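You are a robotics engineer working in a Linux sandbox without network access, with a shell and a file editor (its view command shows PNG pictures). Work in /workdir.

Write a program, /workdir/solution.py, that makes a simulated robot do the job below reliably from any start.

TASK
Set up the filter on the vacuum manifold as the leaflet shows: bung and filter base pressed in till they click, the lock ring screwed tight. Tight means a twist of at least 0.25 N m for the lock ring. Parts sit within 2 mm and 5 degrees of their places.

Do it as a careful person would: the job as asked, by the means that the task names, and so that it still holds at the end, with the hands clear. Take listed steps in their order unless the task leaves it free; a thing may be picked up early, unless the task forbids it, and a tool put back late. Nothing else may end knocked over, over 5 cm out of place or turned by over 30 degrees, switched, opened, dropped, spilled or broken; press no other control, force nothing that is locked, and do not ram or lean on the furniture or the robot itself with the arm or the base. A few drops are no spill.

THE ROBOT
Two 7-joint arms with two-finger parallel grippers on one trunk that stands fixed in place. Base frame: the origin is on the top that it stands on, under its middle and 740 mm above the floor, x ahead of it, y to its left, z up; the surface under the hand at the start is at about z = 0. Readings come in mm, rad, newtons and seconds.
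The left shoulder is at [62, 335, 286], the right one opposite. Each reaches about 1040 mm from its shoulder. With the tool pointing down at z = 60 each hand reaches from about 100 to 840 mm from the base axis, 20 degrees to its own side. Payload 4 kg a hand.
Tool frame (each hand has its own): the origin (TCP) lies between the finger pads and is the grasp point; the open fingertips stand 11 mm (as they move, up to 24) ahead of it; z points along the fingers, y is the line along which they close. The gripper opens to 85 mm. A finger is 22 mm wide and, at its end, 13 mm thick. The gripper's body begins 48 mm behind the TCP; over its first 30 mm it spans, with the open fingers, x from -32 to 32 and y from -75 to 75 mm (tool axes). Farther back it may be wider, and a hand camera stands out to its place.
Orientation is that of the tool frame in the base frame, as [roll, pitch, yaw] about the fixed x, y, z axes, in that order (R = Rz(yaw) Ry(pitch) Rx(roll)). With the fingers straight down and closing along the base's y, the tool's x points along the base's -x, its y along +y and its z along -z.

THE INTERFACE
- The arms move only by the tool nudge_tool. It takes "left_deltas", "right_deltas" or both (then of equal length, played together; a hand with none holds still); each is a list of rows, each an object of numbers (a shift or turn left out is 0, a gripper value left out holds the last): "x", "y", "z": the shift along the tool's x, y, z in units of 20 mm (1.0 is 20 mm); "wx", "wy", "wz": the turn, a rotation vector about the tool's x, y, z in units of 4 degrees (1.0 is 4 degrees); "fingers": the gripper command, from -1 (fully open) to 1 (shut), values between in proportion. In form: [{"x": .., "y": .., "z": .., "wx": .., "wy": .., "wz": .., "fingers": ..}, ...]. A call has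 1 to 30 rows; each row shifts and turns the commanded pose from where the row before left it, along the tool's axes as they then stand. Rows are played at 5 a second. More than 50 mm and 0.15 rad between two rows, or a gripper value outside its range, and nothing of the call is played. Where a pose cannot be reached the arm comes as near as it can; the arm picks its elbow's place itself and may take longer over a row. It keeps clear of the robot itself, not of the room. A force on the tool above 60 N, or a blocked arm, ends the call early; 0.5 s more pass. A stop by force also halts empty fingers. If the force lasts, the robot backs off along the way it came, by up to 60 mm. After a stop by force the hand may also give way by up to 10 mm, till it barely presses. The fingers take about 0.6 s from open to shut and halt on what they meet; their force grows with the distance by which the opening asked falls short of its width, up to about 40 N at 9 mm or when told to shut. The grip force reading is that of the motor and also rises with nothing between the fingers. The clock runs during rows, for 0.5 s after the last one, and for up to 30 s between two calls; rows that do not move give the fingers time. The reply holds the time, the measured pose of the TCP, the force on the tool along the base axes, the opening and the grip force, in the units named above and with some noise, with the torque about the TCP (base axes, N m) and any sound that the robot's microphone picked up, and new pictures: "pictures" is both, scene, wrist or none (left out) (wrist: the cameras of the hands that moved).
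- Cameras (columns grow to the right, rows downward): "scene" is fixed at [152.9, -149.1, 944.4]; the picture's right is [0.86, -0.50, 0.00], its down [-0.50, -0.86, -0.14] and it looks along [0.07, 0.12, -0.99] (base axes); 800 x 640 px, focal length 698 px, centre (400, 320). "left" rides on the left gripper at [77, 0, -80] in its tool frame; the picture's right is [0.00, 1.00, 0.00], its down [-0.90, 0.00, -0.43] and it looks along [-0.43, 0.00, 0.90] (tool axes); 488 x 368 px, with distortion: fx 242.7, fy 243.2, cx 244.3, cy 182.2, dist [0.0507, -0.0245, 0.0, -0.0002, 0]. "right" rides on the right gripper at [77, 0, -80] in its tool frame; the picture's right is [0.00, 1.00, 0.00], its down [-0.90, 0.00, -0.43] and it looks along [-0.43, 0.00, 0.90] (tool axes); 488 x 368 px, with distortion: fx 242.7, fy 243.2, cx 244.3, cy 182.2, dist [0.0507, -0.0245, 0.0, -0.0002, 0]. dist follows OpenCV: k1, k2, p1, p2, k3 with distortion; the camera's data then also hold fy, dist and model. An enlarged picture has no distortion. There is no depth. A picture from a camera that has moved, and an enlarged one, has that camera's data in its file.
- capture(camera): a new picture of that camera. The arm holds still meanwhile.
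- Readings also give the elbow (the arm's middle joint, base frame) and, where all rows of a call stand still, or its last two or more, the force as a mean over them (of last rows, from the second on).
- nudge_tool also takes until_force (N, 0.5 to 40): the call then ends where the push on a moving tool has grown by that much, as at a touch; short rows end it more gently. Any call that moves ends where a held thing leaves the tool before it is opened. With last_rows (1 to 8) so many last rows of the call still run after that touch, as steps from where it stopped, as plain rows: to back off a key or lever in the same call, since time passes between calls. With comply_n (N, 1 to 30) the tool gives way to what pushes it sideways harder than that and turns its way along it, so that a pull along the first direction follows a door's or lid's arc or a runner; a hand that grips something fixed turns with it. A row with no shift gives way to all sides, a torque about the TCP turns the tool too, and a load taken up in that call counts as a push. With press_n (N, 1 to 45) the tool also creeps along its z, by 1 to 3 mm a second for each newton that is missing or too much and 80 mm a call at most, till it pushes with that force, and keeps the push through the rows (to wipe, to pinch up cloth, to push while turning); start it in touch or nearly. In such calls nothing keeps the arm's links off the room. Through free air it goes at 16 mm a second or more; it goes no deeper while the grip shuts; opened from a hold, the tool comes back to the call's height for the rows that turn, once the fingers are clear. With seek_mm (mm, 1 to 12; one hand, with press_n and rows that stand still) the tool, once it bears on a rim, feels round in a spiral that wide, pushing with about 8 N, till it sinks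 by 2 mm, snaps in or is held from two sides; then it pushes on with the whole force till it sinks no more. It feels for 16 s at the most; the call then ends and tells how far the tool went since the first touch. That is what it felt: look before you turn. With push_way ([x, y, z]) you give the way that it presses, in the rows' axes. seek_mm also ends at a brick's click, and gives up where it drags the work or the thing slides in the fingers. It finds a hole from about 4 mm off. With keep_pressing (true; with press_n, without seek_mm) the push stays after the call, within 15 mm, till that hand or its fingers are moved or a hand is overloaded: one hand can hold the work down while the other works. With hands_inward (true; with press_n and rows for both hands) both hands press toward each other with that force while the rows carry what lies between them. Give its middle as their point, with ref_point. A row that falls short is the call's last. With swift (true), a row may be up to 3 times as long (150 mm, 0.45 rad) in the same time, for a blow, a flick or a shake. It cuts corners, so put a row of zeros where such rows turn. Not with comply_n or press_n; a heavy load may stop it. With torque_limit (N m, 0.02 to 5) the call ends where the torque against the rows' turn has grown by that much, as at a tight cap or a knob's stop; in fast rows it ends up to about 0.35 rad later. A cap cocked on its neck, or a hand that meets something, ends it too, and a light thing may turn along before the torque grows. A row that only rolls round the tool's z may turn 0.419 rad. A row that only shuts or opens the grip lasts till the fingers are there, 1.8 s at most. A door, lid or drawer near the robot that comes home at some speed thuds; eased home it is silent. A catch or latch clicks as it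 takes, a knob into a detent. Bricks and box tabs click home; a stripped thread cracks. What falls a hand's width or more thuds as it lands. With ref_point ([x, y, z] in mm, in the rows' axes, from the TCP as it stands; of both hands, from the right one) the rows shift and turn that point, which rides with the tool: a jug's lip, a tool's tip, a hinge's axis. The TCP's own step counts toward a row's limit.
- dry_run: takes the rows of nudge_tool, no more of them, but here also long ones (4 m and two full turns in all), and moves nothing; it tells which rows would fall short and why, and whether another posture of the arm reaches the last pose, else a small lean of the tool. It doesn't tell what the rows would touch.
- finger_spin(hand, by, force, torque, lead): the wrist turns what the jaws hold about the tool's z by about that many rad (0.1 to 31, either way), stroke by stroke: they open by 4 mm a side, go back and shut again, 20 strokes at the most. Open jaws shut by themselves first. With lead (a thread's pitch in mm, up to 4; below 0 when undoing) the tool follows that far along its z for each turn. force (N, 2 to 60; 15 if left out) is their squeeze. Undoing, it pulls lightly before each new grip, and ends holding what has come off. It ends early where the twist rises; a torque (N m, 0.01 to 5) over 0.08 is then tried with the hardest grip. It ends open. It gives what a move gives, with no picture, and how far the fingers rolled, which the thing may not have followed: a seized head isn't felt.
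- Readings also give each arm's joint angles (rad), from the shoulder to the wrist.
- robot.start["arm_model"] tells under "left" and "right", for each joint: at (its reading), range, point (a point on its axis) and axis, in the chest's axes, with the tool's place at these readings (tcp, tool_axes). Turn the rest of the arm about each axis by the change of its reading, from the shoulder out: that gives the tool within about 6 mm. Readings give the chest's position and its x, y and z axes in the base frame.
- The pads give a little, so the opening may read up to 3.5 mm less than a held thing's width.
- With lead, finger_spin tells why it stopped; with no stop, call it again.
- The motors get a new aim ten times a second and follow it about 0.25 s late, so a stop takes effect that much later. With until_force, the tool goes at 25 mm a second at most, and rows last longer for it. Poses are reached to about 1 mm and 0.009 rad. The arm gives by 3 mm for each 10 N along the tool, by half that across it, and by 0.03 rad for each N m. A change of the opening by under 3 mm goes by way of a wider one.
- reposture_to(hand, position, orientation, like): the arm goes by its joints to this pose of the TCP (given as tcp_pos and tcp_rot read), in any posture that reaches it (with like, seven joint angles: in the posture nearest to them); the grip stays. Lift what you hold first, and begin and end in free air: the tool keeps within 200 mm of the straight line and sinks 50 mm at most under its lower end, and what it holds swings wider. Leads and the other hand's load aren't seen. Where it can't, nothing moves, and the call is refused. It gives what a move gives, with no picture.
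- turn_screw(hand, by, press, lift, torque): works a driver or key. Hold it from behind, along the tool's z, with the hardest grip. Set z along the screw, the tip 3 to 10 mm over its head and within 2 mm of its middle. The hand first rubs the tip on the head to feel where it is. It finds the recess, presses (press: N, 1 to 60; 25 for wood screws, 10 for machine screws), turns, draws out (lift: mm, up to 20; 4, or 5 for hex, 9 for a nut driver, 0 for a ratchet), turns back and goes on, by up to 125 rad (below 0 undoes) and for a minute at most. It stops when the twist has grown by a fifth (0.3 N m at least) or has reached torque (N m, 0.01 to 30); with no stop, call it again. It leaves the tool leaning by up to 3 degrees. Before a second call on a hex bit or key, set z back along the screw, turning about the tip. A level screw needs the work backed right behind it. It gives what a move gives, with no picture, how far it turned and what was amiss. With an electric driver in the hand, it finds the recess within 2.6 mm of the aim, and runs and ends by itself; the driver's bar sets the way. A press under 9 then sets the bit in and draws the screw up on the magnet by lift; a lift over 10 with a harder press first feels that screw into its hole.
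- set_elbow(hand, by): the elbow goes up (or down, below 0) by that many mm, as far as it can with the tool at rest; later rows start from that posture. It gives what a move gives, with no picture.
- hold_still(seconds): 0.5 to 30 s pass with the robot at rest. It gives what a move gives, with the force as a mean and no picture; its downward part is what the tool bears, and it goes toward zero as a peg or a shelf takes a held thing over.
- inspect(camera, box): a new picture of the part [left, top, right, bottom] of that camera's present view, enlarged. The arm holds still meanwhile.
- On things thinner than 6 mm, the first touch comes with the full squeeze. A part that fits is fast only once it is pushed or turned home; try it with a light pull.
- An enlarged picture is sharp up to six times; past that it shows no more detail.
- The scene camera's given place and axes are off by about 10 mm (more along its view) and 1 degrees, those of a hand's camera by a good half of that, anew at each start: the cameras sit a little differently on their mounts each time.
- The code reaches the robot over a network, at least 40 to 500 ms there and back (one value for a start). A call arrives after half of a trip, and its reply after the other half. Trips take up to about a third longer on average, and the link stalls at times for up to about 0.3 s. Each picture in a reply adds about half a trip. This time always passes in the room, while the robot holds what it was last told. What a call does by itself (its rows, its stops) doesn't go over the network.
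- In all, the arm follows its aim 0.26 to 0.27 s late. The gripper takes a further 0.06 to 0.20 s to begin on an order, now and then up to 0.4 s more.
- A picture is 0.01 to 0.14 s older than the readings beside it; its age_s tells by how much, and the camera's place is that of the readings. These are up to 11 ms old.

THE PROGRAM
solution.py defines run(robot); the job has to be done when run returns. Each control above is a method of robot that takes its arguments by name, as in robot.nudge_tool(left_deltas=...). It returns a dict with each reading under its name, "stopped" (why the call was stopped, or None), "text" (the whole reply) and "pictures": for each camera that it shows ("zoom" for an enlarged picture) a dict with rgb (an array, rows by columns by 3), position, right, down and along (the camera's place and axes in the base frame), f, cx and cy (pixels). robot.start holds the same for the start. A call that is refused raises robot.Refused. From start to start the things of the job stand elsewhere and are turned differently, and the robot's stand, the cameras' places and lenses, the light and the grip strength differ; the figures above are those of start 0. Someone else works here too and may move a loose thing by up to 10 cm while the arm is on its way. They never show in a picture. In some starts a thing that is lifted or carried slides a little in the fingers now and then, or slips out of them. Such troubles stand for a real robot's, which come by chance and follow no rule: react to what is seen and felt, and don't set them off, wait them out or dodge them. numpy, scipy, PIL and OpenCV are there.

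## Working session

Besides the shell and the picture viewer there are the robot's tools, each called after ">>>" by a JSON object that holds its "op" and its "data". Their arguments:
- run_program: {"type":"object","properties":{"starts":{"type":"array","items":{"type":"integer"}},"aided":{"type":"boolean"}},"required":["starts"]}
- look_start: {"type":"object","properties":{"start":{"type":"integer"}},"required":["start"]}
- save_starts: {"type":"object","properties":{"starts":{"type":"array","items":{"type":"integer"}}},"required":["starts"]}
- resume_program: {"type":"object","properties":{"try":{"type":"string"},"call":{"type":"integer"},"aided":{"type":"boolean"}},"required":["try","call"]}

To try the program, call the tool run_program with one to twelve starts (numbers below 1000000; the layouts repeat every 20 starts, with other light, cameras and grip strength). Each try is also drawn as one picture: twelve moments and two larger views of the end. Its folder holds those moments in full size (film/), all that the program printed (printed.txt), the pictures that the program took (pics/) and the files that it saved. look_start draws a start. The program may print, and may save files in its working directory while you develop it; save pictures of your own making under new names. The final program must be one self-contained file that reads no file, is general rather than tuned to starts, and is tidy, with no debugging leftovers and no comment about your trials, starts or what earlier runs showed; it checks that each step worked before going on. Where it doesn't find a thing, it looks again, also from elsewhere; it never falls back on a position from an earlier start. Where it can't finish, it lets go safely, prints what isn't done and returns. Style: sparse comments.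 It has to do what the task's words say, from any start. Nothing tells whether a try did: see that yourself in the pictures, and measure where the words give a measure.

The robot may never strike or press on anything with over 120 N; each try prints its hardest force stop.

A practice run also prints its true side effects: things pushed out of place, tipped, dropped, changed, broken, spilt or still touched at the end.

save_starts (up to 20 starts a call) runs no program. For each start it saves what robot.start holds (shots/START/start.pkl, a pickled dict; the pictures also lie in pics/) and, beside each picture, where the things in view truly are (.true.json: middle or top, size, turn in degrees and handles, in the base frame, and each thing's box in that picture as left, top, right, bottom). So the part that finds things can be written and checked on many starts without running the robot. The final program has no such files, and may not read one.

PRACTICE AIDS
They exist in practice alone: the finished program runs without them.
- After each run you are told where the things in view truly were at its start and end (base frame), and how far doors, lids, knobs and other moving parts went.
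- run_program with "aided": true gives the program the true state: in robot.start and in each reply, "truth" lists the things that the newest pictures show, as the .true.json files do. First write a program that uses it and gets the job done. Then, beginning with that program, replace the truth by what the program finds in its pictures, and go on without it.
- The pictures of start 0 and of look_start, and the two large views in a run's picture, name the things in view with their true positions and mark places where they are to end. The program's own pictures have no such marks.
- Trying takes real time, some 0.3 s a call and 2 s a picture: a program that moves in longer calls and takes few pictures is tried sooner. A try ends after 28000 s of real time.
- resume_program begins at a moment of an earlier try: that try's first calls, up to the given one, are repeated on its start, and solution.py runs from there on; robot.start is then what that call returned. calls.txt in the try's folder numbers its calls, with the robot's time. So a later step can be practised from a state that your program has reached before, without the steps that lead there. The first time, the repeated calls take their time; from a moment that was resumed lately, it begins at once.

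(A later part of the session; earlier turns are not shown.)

View /workdir/tmp/a.png

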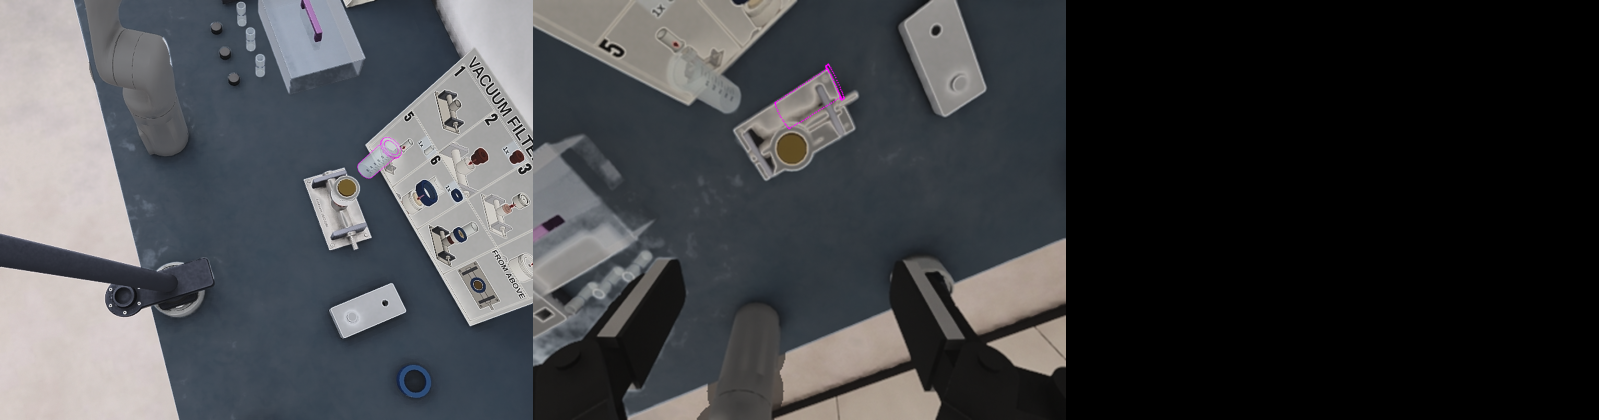

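```bash
cd /workdir && ls && wc -l src/*.py && cat build.py && ls runs | tail -30
```

```text
build.py
dev.py
drop.py
e1.py
e2.py
e3.py
e4.py
e5.py
e6.py
e7.py
e8.py
ed.py
fake.py
lg.sh
meas.py
mont.py
pics
runs
shots
solution.py
src
start0
t10.py
t11.py
t12.py
t13.py
t14.py
t15.py
t16.py
t17.py
t18.py
t19.py
t2.py
t20.py
t21.py
t22.py
t23.py
t24.py
t25.py
t26.py
t27.py
t28.py
t29.py
t3.py
t30.py
t31.py
t32.py
t33.py
t34.py
t35.py
t36.py
t37.py
t37b.py
t38.py
t39.py
t4.py
t40.py
t41.py
t42.py
t43.py
t44.py
t45.py
t46.py
t5.py
t6.py
t7.py
t8.py
t9.py
t_kin.py
tmp
tv.py
x0.py
x1.py
x2.py
x3.py
x4.py
  112 src/a_base.py
  139 src/b_things.py
  169 src/c_view.py
  192 src/d_arm.py
  166 src/e_plan.py
  608 src/f_job.py
 1386 total
import sys,glob
s=''.join(open(f).read() for f in sorted(glob.glob('src/*.py')))
if len(sys.argv)>1:
    s+=open('dev.py').read()
    if 'drop' in sys.argv[1]: s+=open('drop.py').read()
    if len(sys.argv)>2:
        f=glob.glob(f'runs/{sys.argv[2]}*/state{int(sys.argv[3]):04d}.pkl')[0]; s+=f"RESUME=({sys.argv[3]},{open(f,'rb').read()!r})\n"
    else: s+="RESUME=None\n"
open('solution.py','w').write(s); compile(s,'solution.py','exec')
045_start78
045_start79
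045_start85
046_start100
046_start101
046_start102
046_start103
046_start104
046_start106
046_start107
046_start108
046_start109
046_start110
046_start111
046_start112
047_start76
047_start78
047_start85
047_start89
048_start100
049_start120
049_start123
049_start125
049_start127
049_start129
049_start131
049_start133
049_start135
049_start137
049_start138
```

```bash
cd /workdir && cat src/a_base.py src/b_things.py
```

```text
"""Sets up the vacuum filter: bung, base, disc, funnel and lock ring, in the leaflet's order.

Lengths are in mm, forces in N, headings and tilts in degrees. Poses are 4 x 4 matrices.
"""
from collections import namedtuple
from contextlib import suppress
from itertools import product

import cv2
import numpy as np
from scipy.optimize import least_squares
from scipy.spatial.distance import cdist
from scipy.spatial.transform import Rotation

UP = np.array([0.0, 0.0, 1.0])


class Failed(Exception):
    """A step could not be done."""


class NoWay(Failed):
    """The arm has no free way to go where it should."""


class NoGrip(Failed):
    """A part lies where the fingers have no room."""


class Stopped(Failed):
    """The arm met something on its way."""


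def unit(v):
    return v / np.maximum(np.linalg.norm(v, axis=-1, keepdims=True), 1e-9)


def ramp(x, low, high):
    return np.clip((x - low) / (high - low), 0, 1)


def turn(vector):
    return cv2.Rodrigues(np.asarray(vector, float))[0]


def turn_of(matrix):
    return Rotation.from_matrix(matrix).as_rotvec()


def tipping(a, b):
    """The shortest turn that takes the direction a to b."""
    return turn(unit(np.cross(a, b)) * np.arccos(np.clip(a @ b, -1, 1)))


def pose(place, axes=np.eye(3)):
    T = np.eye(4)
    T[:3, :3], T[:3, 3] = axes, place
    return T


def leaning(heading, tilt=0):
    """Axes whose z leans by tilt from the vertical toward the heading."""
    return turn(UP * np.radians(heading)) @ turn([0, np.radians(tilt), 0])


def tool_axes(heading, tilt=0):
    """Fingers down, raised by tilt toward the heading; the camera is on the heading's side."""
    return leaning(heading, -tilt) @ np.diag([1.0, -1.0, -1.0])


def shifted(T, by):
    return pose(T[:3, 3] + by, T[:3, :3])


def at_height(T, z):
    return shifted(T, UP * (z - T[2, 3]))


def carried(T, points):
    return points @ T[:3, :3].T + T[:3, 3]


def tilt_of(T):
    return np.degrees(np.arccos(np.clip(T[2, 2], -1, 1)))


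def heading_of(vector):
    return np.degrees(np.arctan2(vector[1], vector[0]))


def angle_between(A, B):
    return np.degrees(np.linalg.norm(turn_of(B[:3, :3] @ A[:3, :3].T)))


def between(A, B, share):
    axes = turn(share * turn_of(B[:3, :3] @ A[:3, :3].T)) @ A[:3, :3]
    return pose(A[:3, 3] + share * (B[:3, 3] - A[:3, 3]), axes)


def steps(start, stops, stride=30.0, degrees=7.0):
    """The poses on straight ways from start through the stops."""
    way = []
    for stop in stops:
        length = np.linalg.norm(stop[:3, 3] - start[:3, 3])
        count = int(np.ceil(max(length / stride, angle_between(start, stop) / degrees, 1e-3)))
        way += [between(start, stop, k / count) for k in range(1, count + 1)]
        start = stop
    return way


def grid(low, high, step):
    return np.array(list(product(*(np.arange(a, b + 1e-6, step) for a, b in zip(low, high)))))


# ---------------------------------------------------------------- the things

class Block:
    """Room that something takes up: a box, widened by a radius round its z. Soft blocks are partly empty."""

    def __init__(self, low, high, radius=0.0, T=np.eye(4), soft=False):
        self.low, self.high, self.radius, self.T, self.soft = np.array(low), np.array(high), radius, T, soft

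    def placed(self, T):
        return Block(self.low, self.high, self.radius, T @ self.T, self.soft)

    def gaps(self, points):
        local = (points - self.T[:3, 3]) @ self.T[:3, :3]
        out = np.maximum(self.low - local, local - self.high)
        level = np.linalg.norm(np.maximum(out[:, :2], 0), axis=1) + np.minimum(out[:, :2].max(1), 0) - self.radius
        return np.hypot(np.maximum(level, 0), np.maximum(out[:, 2], 0)) + np.minimum(np.maximum(level, out[:, 2]), 0)


def frame(x0, x1, y0, y1, z0, z1=None):
    z1 = z0 if z1 is None else z1
    corners = np.array([[x0, y0, z0], [x1, y0, z1], [x1, y1, z1], [x0, y1, z0]], float)
    return list(zip(corners, np.roll(corners, -1, 0)))


class Shape:
    """A thing's look: a profile (radius, height) turned about z, straight edges, and where its paint is and isn't."""

    def __init__(self, paint, profile=(), edges=(), painted=(), bare=(), blocks=(), tilts=(0,), turns=(0,), spacing=2.5):
        self.paint, self.edges, self.tilts, self.turns, self.spacing = paint, edges, tilts, turns, spacing
        self.profile = np.array(profile, float).reshape(-1, 2)
        self.painted, self.bare = (np.array(points, float).reshape(-1, 3) for points in (painted, bare))
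        self.radius, self.height = self.profile.max(0, initial=0)
        self.middle, self.gape, self.step = UP * self.height / 2, 2 * self.radius + 14, 1.2 * spacing
        self.blocks = blocks or [Block((0, 0, 0), (0, 0, self.height), self.radius)]
        self.solid = np.zeros((1000, 400), np.uint8)
        if len(profile) > 2:
            cv2.fillPoly(self.solid, [np.rint(self.profile * 10).astype(np.int32) + [0, 20]], 1)
            self.solid = cv2.erode(self.solid, np.ones((5, 5), np.uint8))

    def above(self, z):
        profile, shown = np.maximum(self.profile, (0, z)), self.profile[:, 1] > z
        return Shape(self.paint, profile[shown | np.roll(shown, 1) | np.roll(shown, -1)], spacing=self.spacing)

    def span(self, T):
        """The lowest and the highest z that it reaches in this pose."""
        middle, spread = T[2, 3] + self.profile[:, 1] * T[2, 2], self.profile[:, 0] * np.hypot(*T[:2, 2])
        return (middle - spread).min(initial=1e4), (middle + spread).max(initial=0)

    def resting(self, spot, heading, tilt, floor):
        """The pose in which it rests on the floor with its middle over the spot."""
        axes = leaning(heading, tilt)
        drop = -self.span(pose((0, 0, 0), axes))[0] if tilt else 0
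        return pose([*(spot - (axes @ self.middle)[:2]), floor + drop], axes)

    def centre(self, T):
        return carried(T, self.middle)

    def in_sight(self, points, eye):
        if not self.solid.any():
            return np.ones(len(points), bool)
        x, y, z = np.float32(points.T[..., None] + unit(eye - points).T[..., None] * np.arange(1, 45) ** 1.5 / 3) * 10
        return ~cv2.remap(self.solid, cv2.magnitude(x, y), z + 20, cv2.INTER_NEAREST).any(1)

    def outline(self, T, eye):
        """Points on the edges that the eye sees, their directions, and points on the painted faces."""
        eye = carried(np.linalg.inv(T), eye)
        points, ways, faces, lines = [], [], [self.painted], list(self.edges)
        for (r, z), (r1, z1) in zip(self.profile, np.roll(self.profile, -1, 0)):
            a = np.linspace(0, 2 * np.pi, int(2 * np.pi * r / self.spacing), endpoint=False)
            out = np.column_stack([np.cos(a), np.sin(a), 0 * a])
            points.append(out * r + UP * z)
            ways.append(out[:, [1, 0, 2]] * (-1, 1, 0))
            # White shows as such only where the light falls on it.
            lit = (unit(out * (z1 - z) - UP * (r1 - r)) @ T[2, :3] > 0.2) | (self.paint != "white")
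            rings = 0 if len(self.painted) else int((np.hypot(r1 - r, z1 - z) + 5.5) / 8)
            faces += [out[lit][::2] * (r + s * (r1 - r)) + UP * (z + s * (z1 - z)) for s in (np.arange(rings) + 0.5) / rings]
            if z1 - z > 3:
                cosine = (r + (eye[2] - z) * (r1 - r) / (z1 - z)) / max(np.hypot(*eye[:2]), 1e-6)
                for side in (-1, 1) if abs(cosine) < 1 else ():
                    a = np.arctan2(eye[1], eye[0]) + side * np.arccos(cosine)
                    out = np.array([np.cos(a), np.sin(a), 0])
                    lines.append((out * r + UP * z, out * r1 + UP * z1))
        for a, b in lines:
            count = max(1, int(np.linalg.norm(b - a) / self.spacing))
            points.append(a + (b - a) * ((np.arange(count) + 0.5) / count)[:, None])
            ways.append(np.tile(unit(b - a), (count, 1)))
        points, ways, faces = np.vstack(points), np.vstack(ways), np.vstack(faces)
        seen = self.in_sight(points, eye)
        return carried(T, points[seen]), ways[seen] @ T[:3, :3].T, carried(T, faces[self.in_sight(faces, eye)])


PORT_TOP = 66.0
PORT = [(16.95, PORT_TOP), (14.2, PORT_TOP)]
SUPPORTS = (-59, 51)
# The manifold's y points to the wall behind it. Other work takes up the bench on either side.
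SURROUNDINGS = [Block((-2000, 385, -100), (2000, 2000, 2000)), Block((560, -2000, -100), (2000, 2000, 270), soft=True),
                *(Block((-2000, y, -100), (x, 2000, z), soft=True)
                  for x, y, z in ((-330, -135, 66), (-277, -25, 108), (-330, 45, 140), (-450, 160, 270)))]
SHAPES = {
    "manifold": Shape("pale", PORT, frame(-79, 79, -44, 44, 6) + sum((frame(x, x + 8, -30, 30, 54) for x in SUPPORTS), []),
                      painted=grid((-36, -36, 6), (36, 36, 6), 18), turns=range(-180, 0, 4), spacing=5,
                      blocks=[Block((-79, -44, 0), (79, 44, 6)), Block((-100, -13, 0), (100, 13, 48)),
                              *(Block((x, -30, 0), (x + 8, 30, 54)) for x in SUPPORTS), *SURROUNDINGS]),
    "leaflet": Shape("pale", (), [frame(0, 57.5, -210, 210, 0, 100)[k] for k in (0, 2, 3)],
                     painted=grid((6, -190, 10), (6, 190, 10), 20),
                     bare=grid((-12, -190, 0), (-12, 190, 0), 20), turns=range(-90, 91, 3), spacing=8,
                     blocks=[Block((0, -210, -100), (150, 210, 306), T=pose((0, 0, 0), leaning(0, 30)))]),
    "stand": Shape("white", (), frame(-65.5, 65.5, -30.5, 30.5, 30), painted=grid((-60, -24, 30), (60, 24, 30), 24),
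                   blocks=[Block((-65, -30, 0), (65, 30, 32))], turns=range(0, 180, 4), spacing=5),
    "port": Shape("pale", PORT, spacing=1.2),
    "bung": Shape("red", [(12, 0), (13.5, 3), (13.5, 18), (16.95, 18), (16.95, 30), (6.5, 30), (5.3, 28.8), (5.3, 0)],
                  tilts=(0, 180, 77), spacing=2),
    "base": Shape("white", [(5, 0), (5, 22), (23.45, 36), (23.45, 72), (17.1, 72), (16.5, 68), (2.85, 68), (2.85, 0)],
                  tilts=(0, 180, 90)),
    "disc": Shape("yellow", [(15.9, 0.8), (15.9, 7), (15.2, 8), (0, 8), (0, 0.8)], tilts=(0, 90), spacing=2),
    "funnel": Shape("glass", [(23.3, 0.3), (23.3, 4), (19.55, 4), (19.55, 85), (16.5, 85), (16.5, 1.2)],
                    tilts=(0, 180, 92.6), spacing=3),
    "ring": Shape("blue", [(28.7, 0), (28.7, 21), (20.2, 21), (20.2, 15), (24.2, 15), (24.2, 0)], tilts=(0, 180, 90)),
}

# seat: the height of its foot when put on. entry: how far it goes down after meeting the part below.
# hidden: how much of it is then out of sight. waists: where the fingertips hold it when it stands upright, lies,
# or is upside down. widths: what the opening may then read. drop: how far short of its seat the hand has to stop.
Part = namedtuple("Part", "seat entry hidden waists widths drop clicks", defaults=(0, False))
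PARTS = {
    "bung": Part(48, 18, 18, (22.5, 24, 6), (23, 37), clicks=True),
    "base": Part(54, 24, 24, (52, 55, 45), (43, 50), clicks=True),
    "disc": Part(122, 4, 4, (4.8, 4, 4), (27, 35), drop=2.5),
    "funnel": Part(126, 4, 30, (65, 55, 25), (35, 43)),
    "ring": Part(124, 72, 0, (14.5, 16, 5), (52, 61), drop=9.5),
}
PLATE_TOP, STAND_TOP, POST_TOP = 6.0, 30.0, 38.0
RING_HOME, PITCH, TWIST = 115.0, 3.0, 0.38

# The table and the robot's own stand.
ROOM = [Block((-2000, -2000, -100), (2000, 2000, 0)), Block((0, 0, 0), (0, 0, 38), 52),
        Block((-100, -26, 0), (70, 26, 106)), Block((-60, 0, 0), (0, 0, 1000), 22)]
```

```bash
cd /workdir && cat src/c_view.py src/d_arm.py
```

```text
# ---------------------------------------------------------------- seeing

RESTING = (50, 50, 0.01, 1e-4, 1e-4, 1)
LOOSE = (5, 5, 5, 0.1, 0.1, 0.1)
SEEN, SURE = 0.4, 0.6
MAT_COOL, MAT_LIGHT = 0.27, 4.9


def ranked(fits):
    """Fits, each a (score, pose), with the best first."""
    return sorted(fits, key=lambda fit: -fit[0])


def best_of(fits):
    return ranked([(0.0, None), *fits])[0]


def camera_of(picture):
    axes = np.column_stack([picture["right"], picture["down"], picture["along"]])
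    return pose(picture["position"], Rotation.from_matrix(axes).as_matrix())


def tone_of(picture):
    return np.log(cv2.GaussianBlur(np.asarray(picture["rgb"], np.float32), (0, 0), 0.8) + 8)


def cast_of(picture):
    """A camera's colour cast, by how blue the mat looks in a wide picture."""
    red, _, blue = np.moveaxis(tone_of(picture), 2, 0)
    return np.float32([-0.5, 0, 0.5]) * float(np.percentile(blue - red, 85) - MAT_COOL)


class View:
    """An undistorted picture, in which shapes are searched for and fitted."""

    def __init__(self, picture, camera, cast):
        self.eye, self.axes = camera[:3, 3], camera[:3, :3]
        self.f, self.principal = picture["f"], np.array([picture["cx"], picture["cy"]]) - 0.5
        self.tone = tone_of(picture) - cast
        self.size = np.array(self.tone.shape[1::-1])
        red, green, blue = np.moveaxis(self.tone, 2, 0)
        cool = blue - red
        mat = abs(cool - MAT_COOL) < 0.11
        mat_cool, mat_light = (np.median(cool[mat]), np.median(green[mat])) if mat.mean() > 0.03 else (MAT_COOL, MAT_LIGHT)
        pale = ramp(mat_cool - cool, 0.05, 0.13) * ramp(cool, -0.45, -0.3)
        self.paints = {"red": ramp(red - green, 0.3, 0.5), "blue": ramp(cool - mat_cool, 0.25, 0.42), "pale": pale,
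                       "yellow": ramp(green - blue, 0.25, 0.45) * ramp(red - green, 0.55, 0.4),
                       "white": pale * ramp(green - mat_light, 0, 0.2),
                       "glass": pale * ramp(green - mat_light, 0.55, 0.35) * ramp(green - mat_light, -0.5, -0.3)}
        gx, gy = (cv2.Sobel(self.tone, cv2.CV_32F, d, 1 - d) / 8 for d in (1, 0))
        along, across = (gx * gx - gy * gy).sum(2), 2 * (gx * gy).sum(2)
        strength, angle = ramp(np.hypot(along, across) ** 0.5, 0.01, 0.04), np.arctan2(across, along) / 2
        self.edges = np.array([strength * np.cos(angle - k * np.pi / 12) ** 16 for k in range(12)])

    def project(self, points):
        seen = self.axes.T @ points.reshape(-1, 3).T - (self.eye @ self.axes)[:, None]
        pixels = seen[:2] * (self.f / np.maximum(seen[2], 1)) + self.principal[:, None]
        return pixels.T.reshape(*points.shape[:-1], 2)

    def scale(self, point):
        return self.f / max((point - self.eye) @ self.axes[:, 2], 30)

    def hide(self, balls):
        """Takes the paint off what the balls cover."""
        for ball in balls[(balls[:, :3] - self.eye) @ self.axes[:, 2] > balls[:, 3] + 30]:
            middle, radius = np.int32(self.project(ball[:3])).tolist(), int(ball[3] * self.scale(ball[:3]))
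            for paint in self.paints.values():
                cv2.circle(paint, middle, radius, 0, -1)

    def normals(self, points, ways):
        """The directions across the edges in the picture, and their numbers among self.edges."""
        normals = unit(self.project(points + 0.1 * ways) - self.project(points))[:, ::-1] * [1, -1]
        return normals, np.rint(np.arctan2(normals[:, 1], normals[:, 0]) * 12 / np.pi).astype(int) % 12

    def read(self, image, pixels, layer=0):
        column, row = (np.rint(pixels[..., k]).astype(np.int32) for k in (0, 1))
        inside = (column >= 0) & (column < self.size[0]) & (row >= 0) & (row < self.size[1])
        return image.take((layer * self.size[1] + row) * self.size[0] + column, mode="clip") * inside

    def paint_match(self, shape, T, faces, shifts=np.zeros(3)):
        painted, bare = (self.read(self.paints[shape.paint], self.project(points + shifts[..., None, :]))
                         for points in (faces, carried(T, shape.bare)))
        return np.maximum(painted.sum(-1) / max(len(faces), 1) - bare.sum(-1) / max(len(shape.bare), 1), 0)

    def nearest_edges(self, points, normals, reach):
        """For each point the offset in pixels to the best edge along its normal, and how clear that edge is."""
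        offsets = np.arange(-reach - 1, reach + 1.01, 0.5)
        scan = (self.project(points)[:, None] + offsets[:, None] * normals[:, None]).astype(np.float32)
        tones = cv2.remap(self.tone, scan[..., 0], scan[..., 1], cv2.INTER_CUBIC, borderMode=cv2.BORDER_REPLICATE)
        slope = np.linalg.norm(tones[:, 2:] - tones[:, :-2], axis=2)
        before, here, after = slope[:, :-2], slope[:, 1:-1], slope[:, 2:]
        found = offsets[2:-2] + 0.25 * (before - after) / np.minimum(before - 2 * here + after, -1e-6)
        peak = (here >= before) & (here >= after)
        best = np.arange(len(points)), (peak * np.sqrt(here) / (1 + (offsets[2:-2] / reach) ** 2)).argmax(1)
        inside = ((scan[:, [0, -1]] >= 0) & (scan[:, [0, -1]] < self.size)).all((1, 2))
        return np.clip(found[best], -reach, reach), (peak * ramp(here, 0.01, 0.04))[best] * inside

    def fit(self, shape, T, leeway=RESTING, reach=4.0, axes=np.eye(3)):
        """Moves the shape onto the picture's edges, as far as leeway along and about axes allows; gives (score, pose)."""
        scale = self.scale(shape.centre(T))
        fine = max(2, 0.6 * scale)
        stiffness, moved = np.diag((fine / np.array(leeway)) ** 2), np.zeros(6)
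        for pixels in np.geomspace(max(fine, reach * scale), fine, 8):
            points, ways, _ = shape.outline(T, self.eye)
            normals, _ = self.normals(points, ways)
            offsets, clear = self.nearest_edges(points, normals, pixels)
            centre = shape.centre(T)
            motions = [*axes.T, *(np.cross(axis, points - centre) for axis in axes.T)]
            J = np.column_stack([((self.project(points + 1e-3 * m) - self.project(points)) * normals).sum(1) * 1e3
                                 for m in motions])
            change = np.zeros(6)
            for _ in range(4):
                weight = 100 / len(points) * clear / (1 + (3 * (offsets - J @ change) / pixels) ** 2)
                change = np.linalg.solve(J.T * weight @ J + stiffness, J.T * weight @ offsets - stiffness @ moved)
            moved += change
            T = pose(centre + axes @ change[:3], turn(axes @ change[3:])) @ shifted(T, -centre)
        return self.rate(shape, T, fine), T

    def fit_freely(self, shape, T):
        """A fit in any tilt and height. So much freedom flatters, which the score allows for."""
        for reach in (6, 4, 2):
            score, T = self.fit(shape, T, LOOSE, reach)
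        return score - 0.1, T

    def rate(self, shape, T, fine):
        points, ways, faces = shape.outline(T, self.eye)
        normals, layers = self.normals(points, ways)
        offsets, _ = self.nearest_edges(points, normals, fine)
        match = self.read(self.edges, self.project(points) + offsets[:, None] * normals, layers)
        return (match * ramp(abs(offsets) / fine, 1, 0.5)).mean() * np.sqrt(self.paint_match(shape, T, faces))

    def search(self, shape, spots, floors=(0,), tilts=(0,)):
        """The likeliest fits of the shape resting over one of the spots."""
        if not len(spots):
            return []
        step = shape.step
        width = 2 * int(0.6 * step * self.scale(np.r_[spots.mean(0), 0]) + 0.5) + 1
        edges = np.array([cv2.dilate(e, np.ones((width, width), np.uint8)) for e in self.edges])
        rests = [(heading, tilt, floor) for tilt in tilts for floor in floors
                 for heading in (range(0, 360, 12) if tilt % 180 else shape.turns)]
        tiles = np.floor(spots / (20 * step)) @ [1, 1000]
        found = {}
        for tile in np.unique(tiles):
            here = np.pad(spots[tiles == tile], ((0, 0), (0, 1)))
            columns = self.project(here[:, None] + grid((0, 0, 0), (0, 0, 70), 10))
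            if self.read(self.paints[shape.paint], columns).max() < 0.7:
                continue
            for rest in rests:
                T = shape.resting(here.mean(0)[:2], *rest)
                points, ways, faces = shape.outline(T, self.eye)
                painted = self.paint_match(shape, T, faces[::1 + len(faces) // 20], here - here.mean(0))
                shifts, painted = (here - here.mean(0))[painted > 0.3], painted[painted > 0.3]
                if len(shifts):
                    match = self.read(edges, self.project(points + shifts[:, None]), self.normals(points, ways)[1])
                    scores = match.mean(1) * np.sqrt(painted)
                    for _ in range(3):
                        best = shifts[scores.argmax()]
                        found.setdefault(rest[1:], []).append((scores.max(), shifted(T, best), tile))
                        scores = scores * (np.linalg.norm(shifts - best, axis=1) > 1.5 * step)
        fits = []
        for kind in found.values():
            tried = []
            for _, T, tile in ranked(kind):
                if len(tried) < 6 or (len(tried) < 9 and tile not in tried):
                    tried.append(tile)
                    fits.append(self.fit(shape, T, reach=1.2 * step))
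        return fits


# ---------------------------------------------------------------- the arms

class Link:
    """The robot's controls, with its newest readings and all that it has heard."""

    def __init__(self, robot):
        self.robot, self.reading, self.sounds = robot, dict(robot.start), []

    def call(self, control, **arguments):
        reply = getattr(self.robot, control)(**arguments)
        self.reading.update(reply)
        for line in reply["text"].splitlines():
            if line.startswith("heard:"):
                self.sounds += line.replace(",", " ").split()[1:]
        return reply

    def latch_sounds(self, since):
        """A latch snaps as it takes and pops as it lets go."""
        return [sound for sound in self.sounds[since:] if sound in ("snap", "pop")]

    def view(self, camera, T, middle=(0, 0), half=1e4):
        """A new view through the camera, which has the pose T, of the pixels round the middle."""
        first = self.robot.start["pictures"][camera]
        size = np.array(first["rgb"].shape[1::-1])
        half = np.clip(half, size.min() / 12, size / 2)
        middle = np.clip(middle, half, size - half)
        box = np.rint([*(middle - half), *(middle + half)]).astype(int).tolist()
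        return View(self.call("inspect", camera=camera, box=box)["pictures"]["zoom"], T, cast_of(first))


def hand_balls(opening):
    """The gripper, its camera and the wrist as balls (x, y, z, radius) in the tool frame."""
    tip, half = np.interp(opening, (0, 47, 70, 85), (24, 22, 17, 11)), opening / 2
    sides = [(x, half + 6.5, tip - back, 7) for x in (-5, 5) for back in (7, 20)]
    sides += [(0, half + 13, tip - 42, 14), (0, 49 + opening / 7, -42, 15), (0, 25, -45, 19), (0, 40, -72, 23), (57, 26, -152, 30)]
    middle = [(0, 0, -80, 32), (83, 0, -100, 25), (-36, 0, -102, 24), (0, 0, -112, 40)]
    middle += [(0, 0, z, 46) for z in (-155, -205, -255, -309)]
    return np.array(middle + [(x, s * y, z, r) for x, y, z, r in sides for s in (-1, 1)], float)


def balls_at(T, balls):
    return np.column_stack([carried(T, balls[:, :3]), balls[:, 3]])


class Arm:
    def __init__(self, link, side):
        self.link, self.side, self.outward = link, side, 1 if side == "left" else -1
        start = link.robot.start
        model, chest = start["arm_model"][side], pose(start["chest position"], np.transpose(start["chest axes"]))
        self.rest, self.ranges = np.array(model["at"]), np.array(model["range"])
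        self.points, self.axes = carried(chest, np.array(model["point"])), unit(model["axis"] @ chest[:3, :3].T)
        self.tool = chest @ pose(model["tcp"], Rotation.from_matrix(np.transpose(model["tool_axes"])).as_matrix())
        self.lens = start["pictures"][side]
        self.mount, self.mount_error = np.linalg.inv(self.pose) @ camera_of(self.lens), np.eye(4)
        self.force, self.load, self.grip, self.width = np.zeros(3), None, None, None
        self.other, self.parked, self.leans, self.halted_at = None, None, False, None

    def read(self, name):
        return np.array(self.link.reading[f"{self.side}_{name}"])

    @property
    def pose(self):
        return pose(self.read("tcp_pos"), Rotation.from_euler("xyz", self.read("tcp_rot")).as_matrix())

    @property
    def camera(self):
        return self.pose @ self.mount @ self.mount_error

    def links(self, q):
        """The joints' points and axes, and the tool's pose."""
        R, t, points, axes = np.eye(3), np.zeros(3), np.empty((7, 3)), np.empty((7, 3))
        for i in range(7):
            points[i], axes[i] = R @ self.points[i] + t, R @ self.axes[i]
            R = R @ turn(self.axes[i] * (q[i] - self.rest[i]))
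            t = points[i] - R @ self.points[i]
        return points, axes, pose(t, R) @ self.tool

    def solve(self, q, goal):
        for _ in range(2):
            points, axes, T = self.links(q)
            J = np.vstack([np.cross(axes, T[:3, 3] - points).T / 1000, axes.T])
            error = np.r_[(goal[:3, 3] - T[:3, 3]) / 1000, turn_of(goal[:3, :3] @ T[:3, :3].T)]
            q = q + J.T @ np.linalg.solve(J @ J.T + 1e-6 * np.eye(6), error)
        return q

    def margin(self, q):
        return min((q - self.ranges[:, 0]).min(), (self.ranges[:, 1] - q).min())

    def postures(self, goal, swivels=range(-45, 46, 15)):
        """Joint angles that reach the goal with the elbow up."""
        points, axes, straight = self.links(np.zeros(7))
        shoulder, (upper, fore, hand) = points[1], np.diff([*points[[1, 3, 5], 2], straight[2, 3]])
        wrist = goal[:3, 3] - hand * goal[:3, 2]
        span, way = np.linalg.norm(wrist - shoulder), unit(wrist - shoulder)
        if not abs(upper - fore) < span < upper + fore:
            return []
        bend = np.arccos((span ** 2 - upper ** 2 - fore ** 2) / (2 * upper * fore))
        rise = np.arctan2(fore * np.sin(bend), upper + fore * np.cos(bend))

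        def zyz(M, s):
            return np.arctan2(s * M[1, 2], s * M[0, 2]), s * np.arccos(M[2, 2].clip(-1, 1)), np.arctan2(s * M[2, 1], -s * M[2, 0])

        found = []
        for swivel, s, t in product(np.radians(swivels), (1, -1), (1, -1)):
            y = turn(way * swivel) @ unit(np.cross(UP, way))
            z = turn(-y * rise) @ way
            top = np.column_stack([np.cross(y, z), y, z])
            rest = (top @ turn([0, bend, 0])).T @ goal[:3, :3] @ straight[:3, :3].T
            found.append(np.r_[zyz(top, s), bend, zyz(rest, t)] * np.round(axes[:, 1] + axes[:, 2]))
        return [self.solve(q, goal) for q in found if self.margin(q) > 0.1]

    def balls(self, q, hand, T=None, girth=50):
        points, _, modelled = self.links(q)
        limbs = np.vstack([np.linspace(points[1], points[3], 6)[1:], np.linspace(points[3], points[5], 6)[1:]])
        return np.vstack([np.pad(limbs, ((0, 0), (0, 1)), constant_values=girth), balls_at(modelled if T is None else T, hand)])

    def berth(self):
        """The room that the robot keeps the other arm out of, which is wide round the links."""
        balls = self.balls(self.read("joint angles"), hand_balls(self.read("opening")), self.pose, girth=105)
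        return np.vstack([balls, np.r_[self.points[1], 80]])

    def bulk(self):
        """Balls that cover the white of the arm and of its column."""
        balls = self.balls(self.read("joint angles"), hand_balls(0), self.pose, girth=60)
        column = np.linspace(self.points[1] * (1, 1, 0), self.points[1], 5)
        return np.vstack([balls[balls[:, 3] > 40], np.pad(column, ((0, 0), (0, 1)), constant_values=65)])

    def play(self, way, opening=None, rest=0, **options):
        """Takes the tool from where it is through the poses; gives why it was stopped, if it was."""
        rows, start = [], self.pose
        for A, B in zip([start] + way, way):
            step = np.linalg.inv(A) @ B
            values = np.r_[step[:3, 3] / 20, np.degrees(turn_of(step[:3, :3])) / 4]
            rows.append(dict(zip(("x", "y", "z", "wx", "wy", "wz"), values.tolist())))
        rows += [{"x": 0.0} for _ in range(rest)]
        if opening is not None:
            rows[0]["fingers"] = float(1 - 2 * opening / 85)
        for k in range(0, len(rows), 30):
            reply = self.link.call("nudge_tool", **{f"{self.side}_deltas": rows[k:k + 30]}, **options)
            self.force = np.array(reply.get(f"{self.side}_mean force", reply[f"{self.side}_force"]))
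            leant, self.leans = self.leans, "leant on" in reply["text"]
            self.check_load()
            if self.leans and not leant:
                self.back_off([start] + way)
            if reply["stopped"]:
                return reply["stopped"]

    def back_off(self, way):
        """Goes back a little along the way on which it has met something."""
        self.halted_at = self.pose
        k = np.argmin([np.linalg.norm((T - self.pose)[:3, 3]) + angle_between(T, self.pose) for T in way])
        self.play(steps(self.pose, way[max(k - 2, 0):max(k, 1)][::-1], 10), rest=2)
        raise Stopped(f"the {self.side} arm met something")

    def move(self, stops, stride=30.0, **options):
        way = [self.pose] + steps(self.pose, stops, stride)
        if self.play(way[1:], rest=2, **options):
            self.back_off(way)
        if np.linalg.norm(self.pose[:3, 3] - stops[-1][:3, 3]) > 15:
            raise Failed(f"the {self.side} hand didn't get there")

    def shift(self, by, stride=30.0, **options):
        return self.play(steps(self.pose, [shifted(self.pose, by)], stride), rest=3, **options)

    def keep_elbow(self, place):
        """Brings the elbow back up; over many strokes it creeps outward."""
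        off = place - self.read("elbow")
        if np.linalg.norm(off) > 35:
            self.link.call("set_elbow", hand=self.side, by=float(off[2] + 10))

    def fingers(self, opening):
        self.play([], opening, rest=1)

    def pinch(self, name, opening=0):
        before, (least, most) = self.read("opening"), PARTS[name].widths
        self.fingers(opening)
        if not least < self.read("opening") < most:
            self.fingers(before)
            raise Failed(f"the fingers missed the {name}")

    def check_load(self):
        if self.load and self.read("opening") < self.width - 5:
            name, self.load = self.load, None
            self.fingers(self.width + 12)
            raise Failed(f"the {name} slipped out of the fingers")

    def look(self, point, radius=1e4):
        seen = carried(np.linalg.inv(self.camera), point)
        scale = self.lens["f"] / max(seen[2], 1)
        return self.link.view(self.side, self.camera, seen[:2] * scale + (self.lens["cx"], self.lens["cy"]), radius * scale)
```

```bash
cd /workdir && cat src/e_plan.py
```

```text
# ---------------------------------------------------------------- finding ways

# onward: gives, for the last stop, some ways of which the arm should then be able to go one.
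Choice = namedtuple("Choice", "arm stops cost onward", defaults=(0.0, None))
Posture = namedtuple("Posture", "pose joints")
HEIGHTS = (200, 270, 340)


def crowding(balls, blocks, others=None, leeway=0):
    """A cost for how near the balls come to the blocks and the other balls; infinite if they overlap beyond leeway."""
    cost = 0.0
    gaps = [((block.gaps(balls[:, :3]) - balls[:, 3]).min(), block.soft) for block in blocks]
    if others is not None:
        gaps.append(((cdist(balls[:, :3], others[:, :3]) - balls[:, 3:] - others[:, 3]).min(), False))
    for gap, soft in gaps:
        cost += max(30 - gap, 0) ** 2 / 15
        if gap < 1:
            cost += 20 * (1 - gap) if soft else 400 + 50 * (1 - gap) if gap > 1 - leeway else np.inf
    return cost


def strain(arm, trace):
    """A cost for working with these joint angles near the joints' ends or with a low elbow."""
    return 150 * max(0.5 - arm.margin(trace), 0) ** 2 + max(600 - arm.links(trace[-1])[0][3, 2], 0) / 20


class Planner:
    """Picks among ways to do a thing the one that keeps clearest of the room and of the joints' ends."""

    def __init__(self, arms, things):
        self.arms, self.things, self.refused, self.failed, self.latest = arms, things, [], [], []
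        self.room = ROOM + [Block((0, 0, 0), (0, 0, 200), 58, pose(arm.points[1] * (1, 1, 0))) for arm in arms]

    def blocks(self, without=()):
        names = [name for name in self.things if name not in (*without, *(arm.load for arm in self.arms))]
        return self.room + [block.placed(self.things[name]) for name in names for block in SHAPES[name].blocks]

    def staleness(self, T):
        """A cost that makes another attempt differ from those that failed."""
        return 80 * sum(np.linalg.norm((T - old)[:3, 3]) < 25 and angle_between(T, old) < 25 for old in self.failed)

    def foresee(self, choices, hand, blocks):
        """A rough cost for the best of some later choices, whatever the way there."""
        best = np.inf
        for choice in choices:
            arm, stops = choice.arm, choice.stops
            promising = choice.cost + crowding(balls_at(stops[-1], hand), blocks) < best
            for q in arm.postures(stops[-1], (0,)) if promising else ():
                total = choice.cost + strain(arm, q[None]) + crowding(arm.balls(q, hand), blocks, arm.other.parked)
                if total < best and self.rehearse(arm, q, stops[-1], stops[:1]) is not None:
                    best = min(best, total + self.dead_end(choice, q))
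        return best

    def dead_end(self, choice, q):
        """A cost for ending with joint angles from which the arm can't go on."""
        ways = choice.onward(choice.stops[-1]) if choice.onward else [[]]
        return 300 * all(self.rehearse(choice.arm, q, choice.stops[-1], way) is None for way in ways)

    def ways(self, arm, goal):
        """Straight ways at several heights; for an empty hand also ways by another posture."""
        start, q = arm.pose, arm.read("joint angles")
        yield [goal]
        for z in sorted({max(z, goal[2, 3]) for z in (min(start[2, 3], HEIGHTS[0]), *HEIGHTS)}):
            yield [at_height(start, max(z, start[2, 3])), at_height(goal, z), goal]
        for z in () if arm.load else sorted({max(z, goal[2, 3]) for z in HEIGHTS[1:]}):
            gate = at_height(goal, z)
            postures = [p for p in arm.postures(gate) if not any(np.allclose(p, r, atol=0.2) for r in self.refused)]
            postures.sort(key=lambda p: np.linalg.norm(p - q) / 2 + abs(p[2]) - 4 * min(arm.margin(p), 0.7))
            for p in postures[:4]:
                yield [at_height(start, max(z, start[2, 3])), Posture(gate, p), goal]

    def rehearse(self, arm, q, start, stops):
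        """The joint angles along the stops, or None if the arm can't follow them."""
        trace = [q]
        for stop in stops:
            if isinstance(stop, Posture):
                trace += list(np.linspace(trace[-1], stop.joints, 20)[1:])
                start = stop.pose
                continue
            for T in steps(start, [stop]):
                trace.append(arm.solve(trace[-1], T))
                if abs(trace[-1] - trace[-2]).max() > 0.4 or arm.margin(trace[-1]) < min(0.07, arm.margin(q) - 0.01):
                    return None
            start = stop
        return np.array(trace)

    def plan(self, choices, opening, touching=()):
        """The best choice and the way to its first stop. Its stops may come near the things named in touching."""
        if not choices:
            raise NoWay("the hand has nowhere to go")
        hand = hand_balls(choices[0].arm.read("opening") if opening is None else opening)
        blocks, fewer = self.blocks(), self.blocks(touching)
        others = {arm: arm.other.berth() for arm in self.arms}
        rough = []
        for choice in choices:
            balls = np.vstack([balls_at(T, hand) for T in steps(choice.stops[0], choice.stops, 15)])
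            cost = choice.cost + self.staleness(choice.stops[0]) + crowding(balls, fewer, others[choice.arm], leeway=5)
            rough.append((cost, choice))
        rough.sort(key=lambda r: r[0] + angle_between(r[1].arm.pose, r[1].stops[0]) / 30)
        best, worked = (np.inf, None, None), 0
        for cost, choice in rough:
            arm, stops = choice.arm, choice.stops
            if cost >= best[0] or worked > 15 or not arm.postures(stops[-1]):
                continue
            laden = hand
            if arm.load:
                shape = SHAPES[arm.load]
                load = [(0, 0, k * shape.height, np.hypot(shape.radius, shape.height / 4)) for k in (0.25, 0.75)]
                laden = np.vstack([hand, balls_at(arm.grip, np.array(load))])
            for way in self.ways(arm, stops[0]):
                by_joints = any(isinstance(stop, Posture) for stop in way)
                if cost + 15 * by_joints >= best[0]:
                    break
                there = self.rehearse(arm, arm.read("joint angles"), arm.pose, way)
                work = None if there is None else self.rehearse(arm, there[-1], stops[0], stops)
                if work is None:
                    continue
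                balls = [arm.balls(q, laden) for q in there[min(2, len(there) - 1):]]
                balls += [arm.balls(q, hand[:0]) for q in work]
                total = (cost + 15 * by_joints + crowding(np.vstack(balls), blocks, others[arm])
                         + 2 * np.linalg.norm(np.diff(there, axis=0), axis=1).sum()
                         + 20 * max(0.3 - arm.margin(there), 0) + strain(arm, work))
                total += self.dead_end(choice, work[-1]) if total < best[0] else 0
                worked += total < np.inf
                best = min(best, (total, choice, way), key=lambda b: b[0])
        if best[1] is None:
            raise NoWay("there is no free way for the hand")
        return best[1:]

    def follow(self, arm, stops, opening=None):
        """Moves through what should be free air. If it isn't, the arm keeps away from that place from then on."""
        try:
            arm.move(stops, opening=opening)
        except Stopped:
            self.room.append(Block((0, 0, -80), (0, 0, -80), 5, arm.halted_at, soft=True))
            raise

    def withdraw(self, arm):
        """Draws the hand back along its fingers till it is clear of everything."""
        hand, blocks = hand_balls(arm.read("opening")), self.blocks()
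        for back in range(0, 151, 15):
            T = arm.pose @ pose(UP * -back)
            if crowding(balls_at(T, hand), blocks, arm.other.berth()) < np.inf:
                return arm.move([T], stride=10) if back else None

    def travel(self, choices, opening=None, touching=()):
        """Brings an arm to the first stop of the best choice, which it gives."""
        for _ in range(4):
            choice, way = self.plan(choices, opening, touching)
            arm = choice.arm
            self.latest.append(choice.stops[0])
            if len(way) > 1 and isinstance(way[1], Posture):
                gate, joints = way[1]
                self.follow(arm, way[:1])
                try:
                    arm.link.call("reposture_to", hand=arm.side, position=gate[:3, 3].tolist(), like=joints.tolist(),
                                  orientation=Rotation.from_matrix(gate[:3, :3]).as_euler("xyz").tolist())
                except arm.link.robot.Refused:
                    self.refused.append(joints)
                    continue
                way = way[2:]
            self.follow(arm, way, opening)
            return choice
        raise NoWay("the arm can't change its posture")
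```

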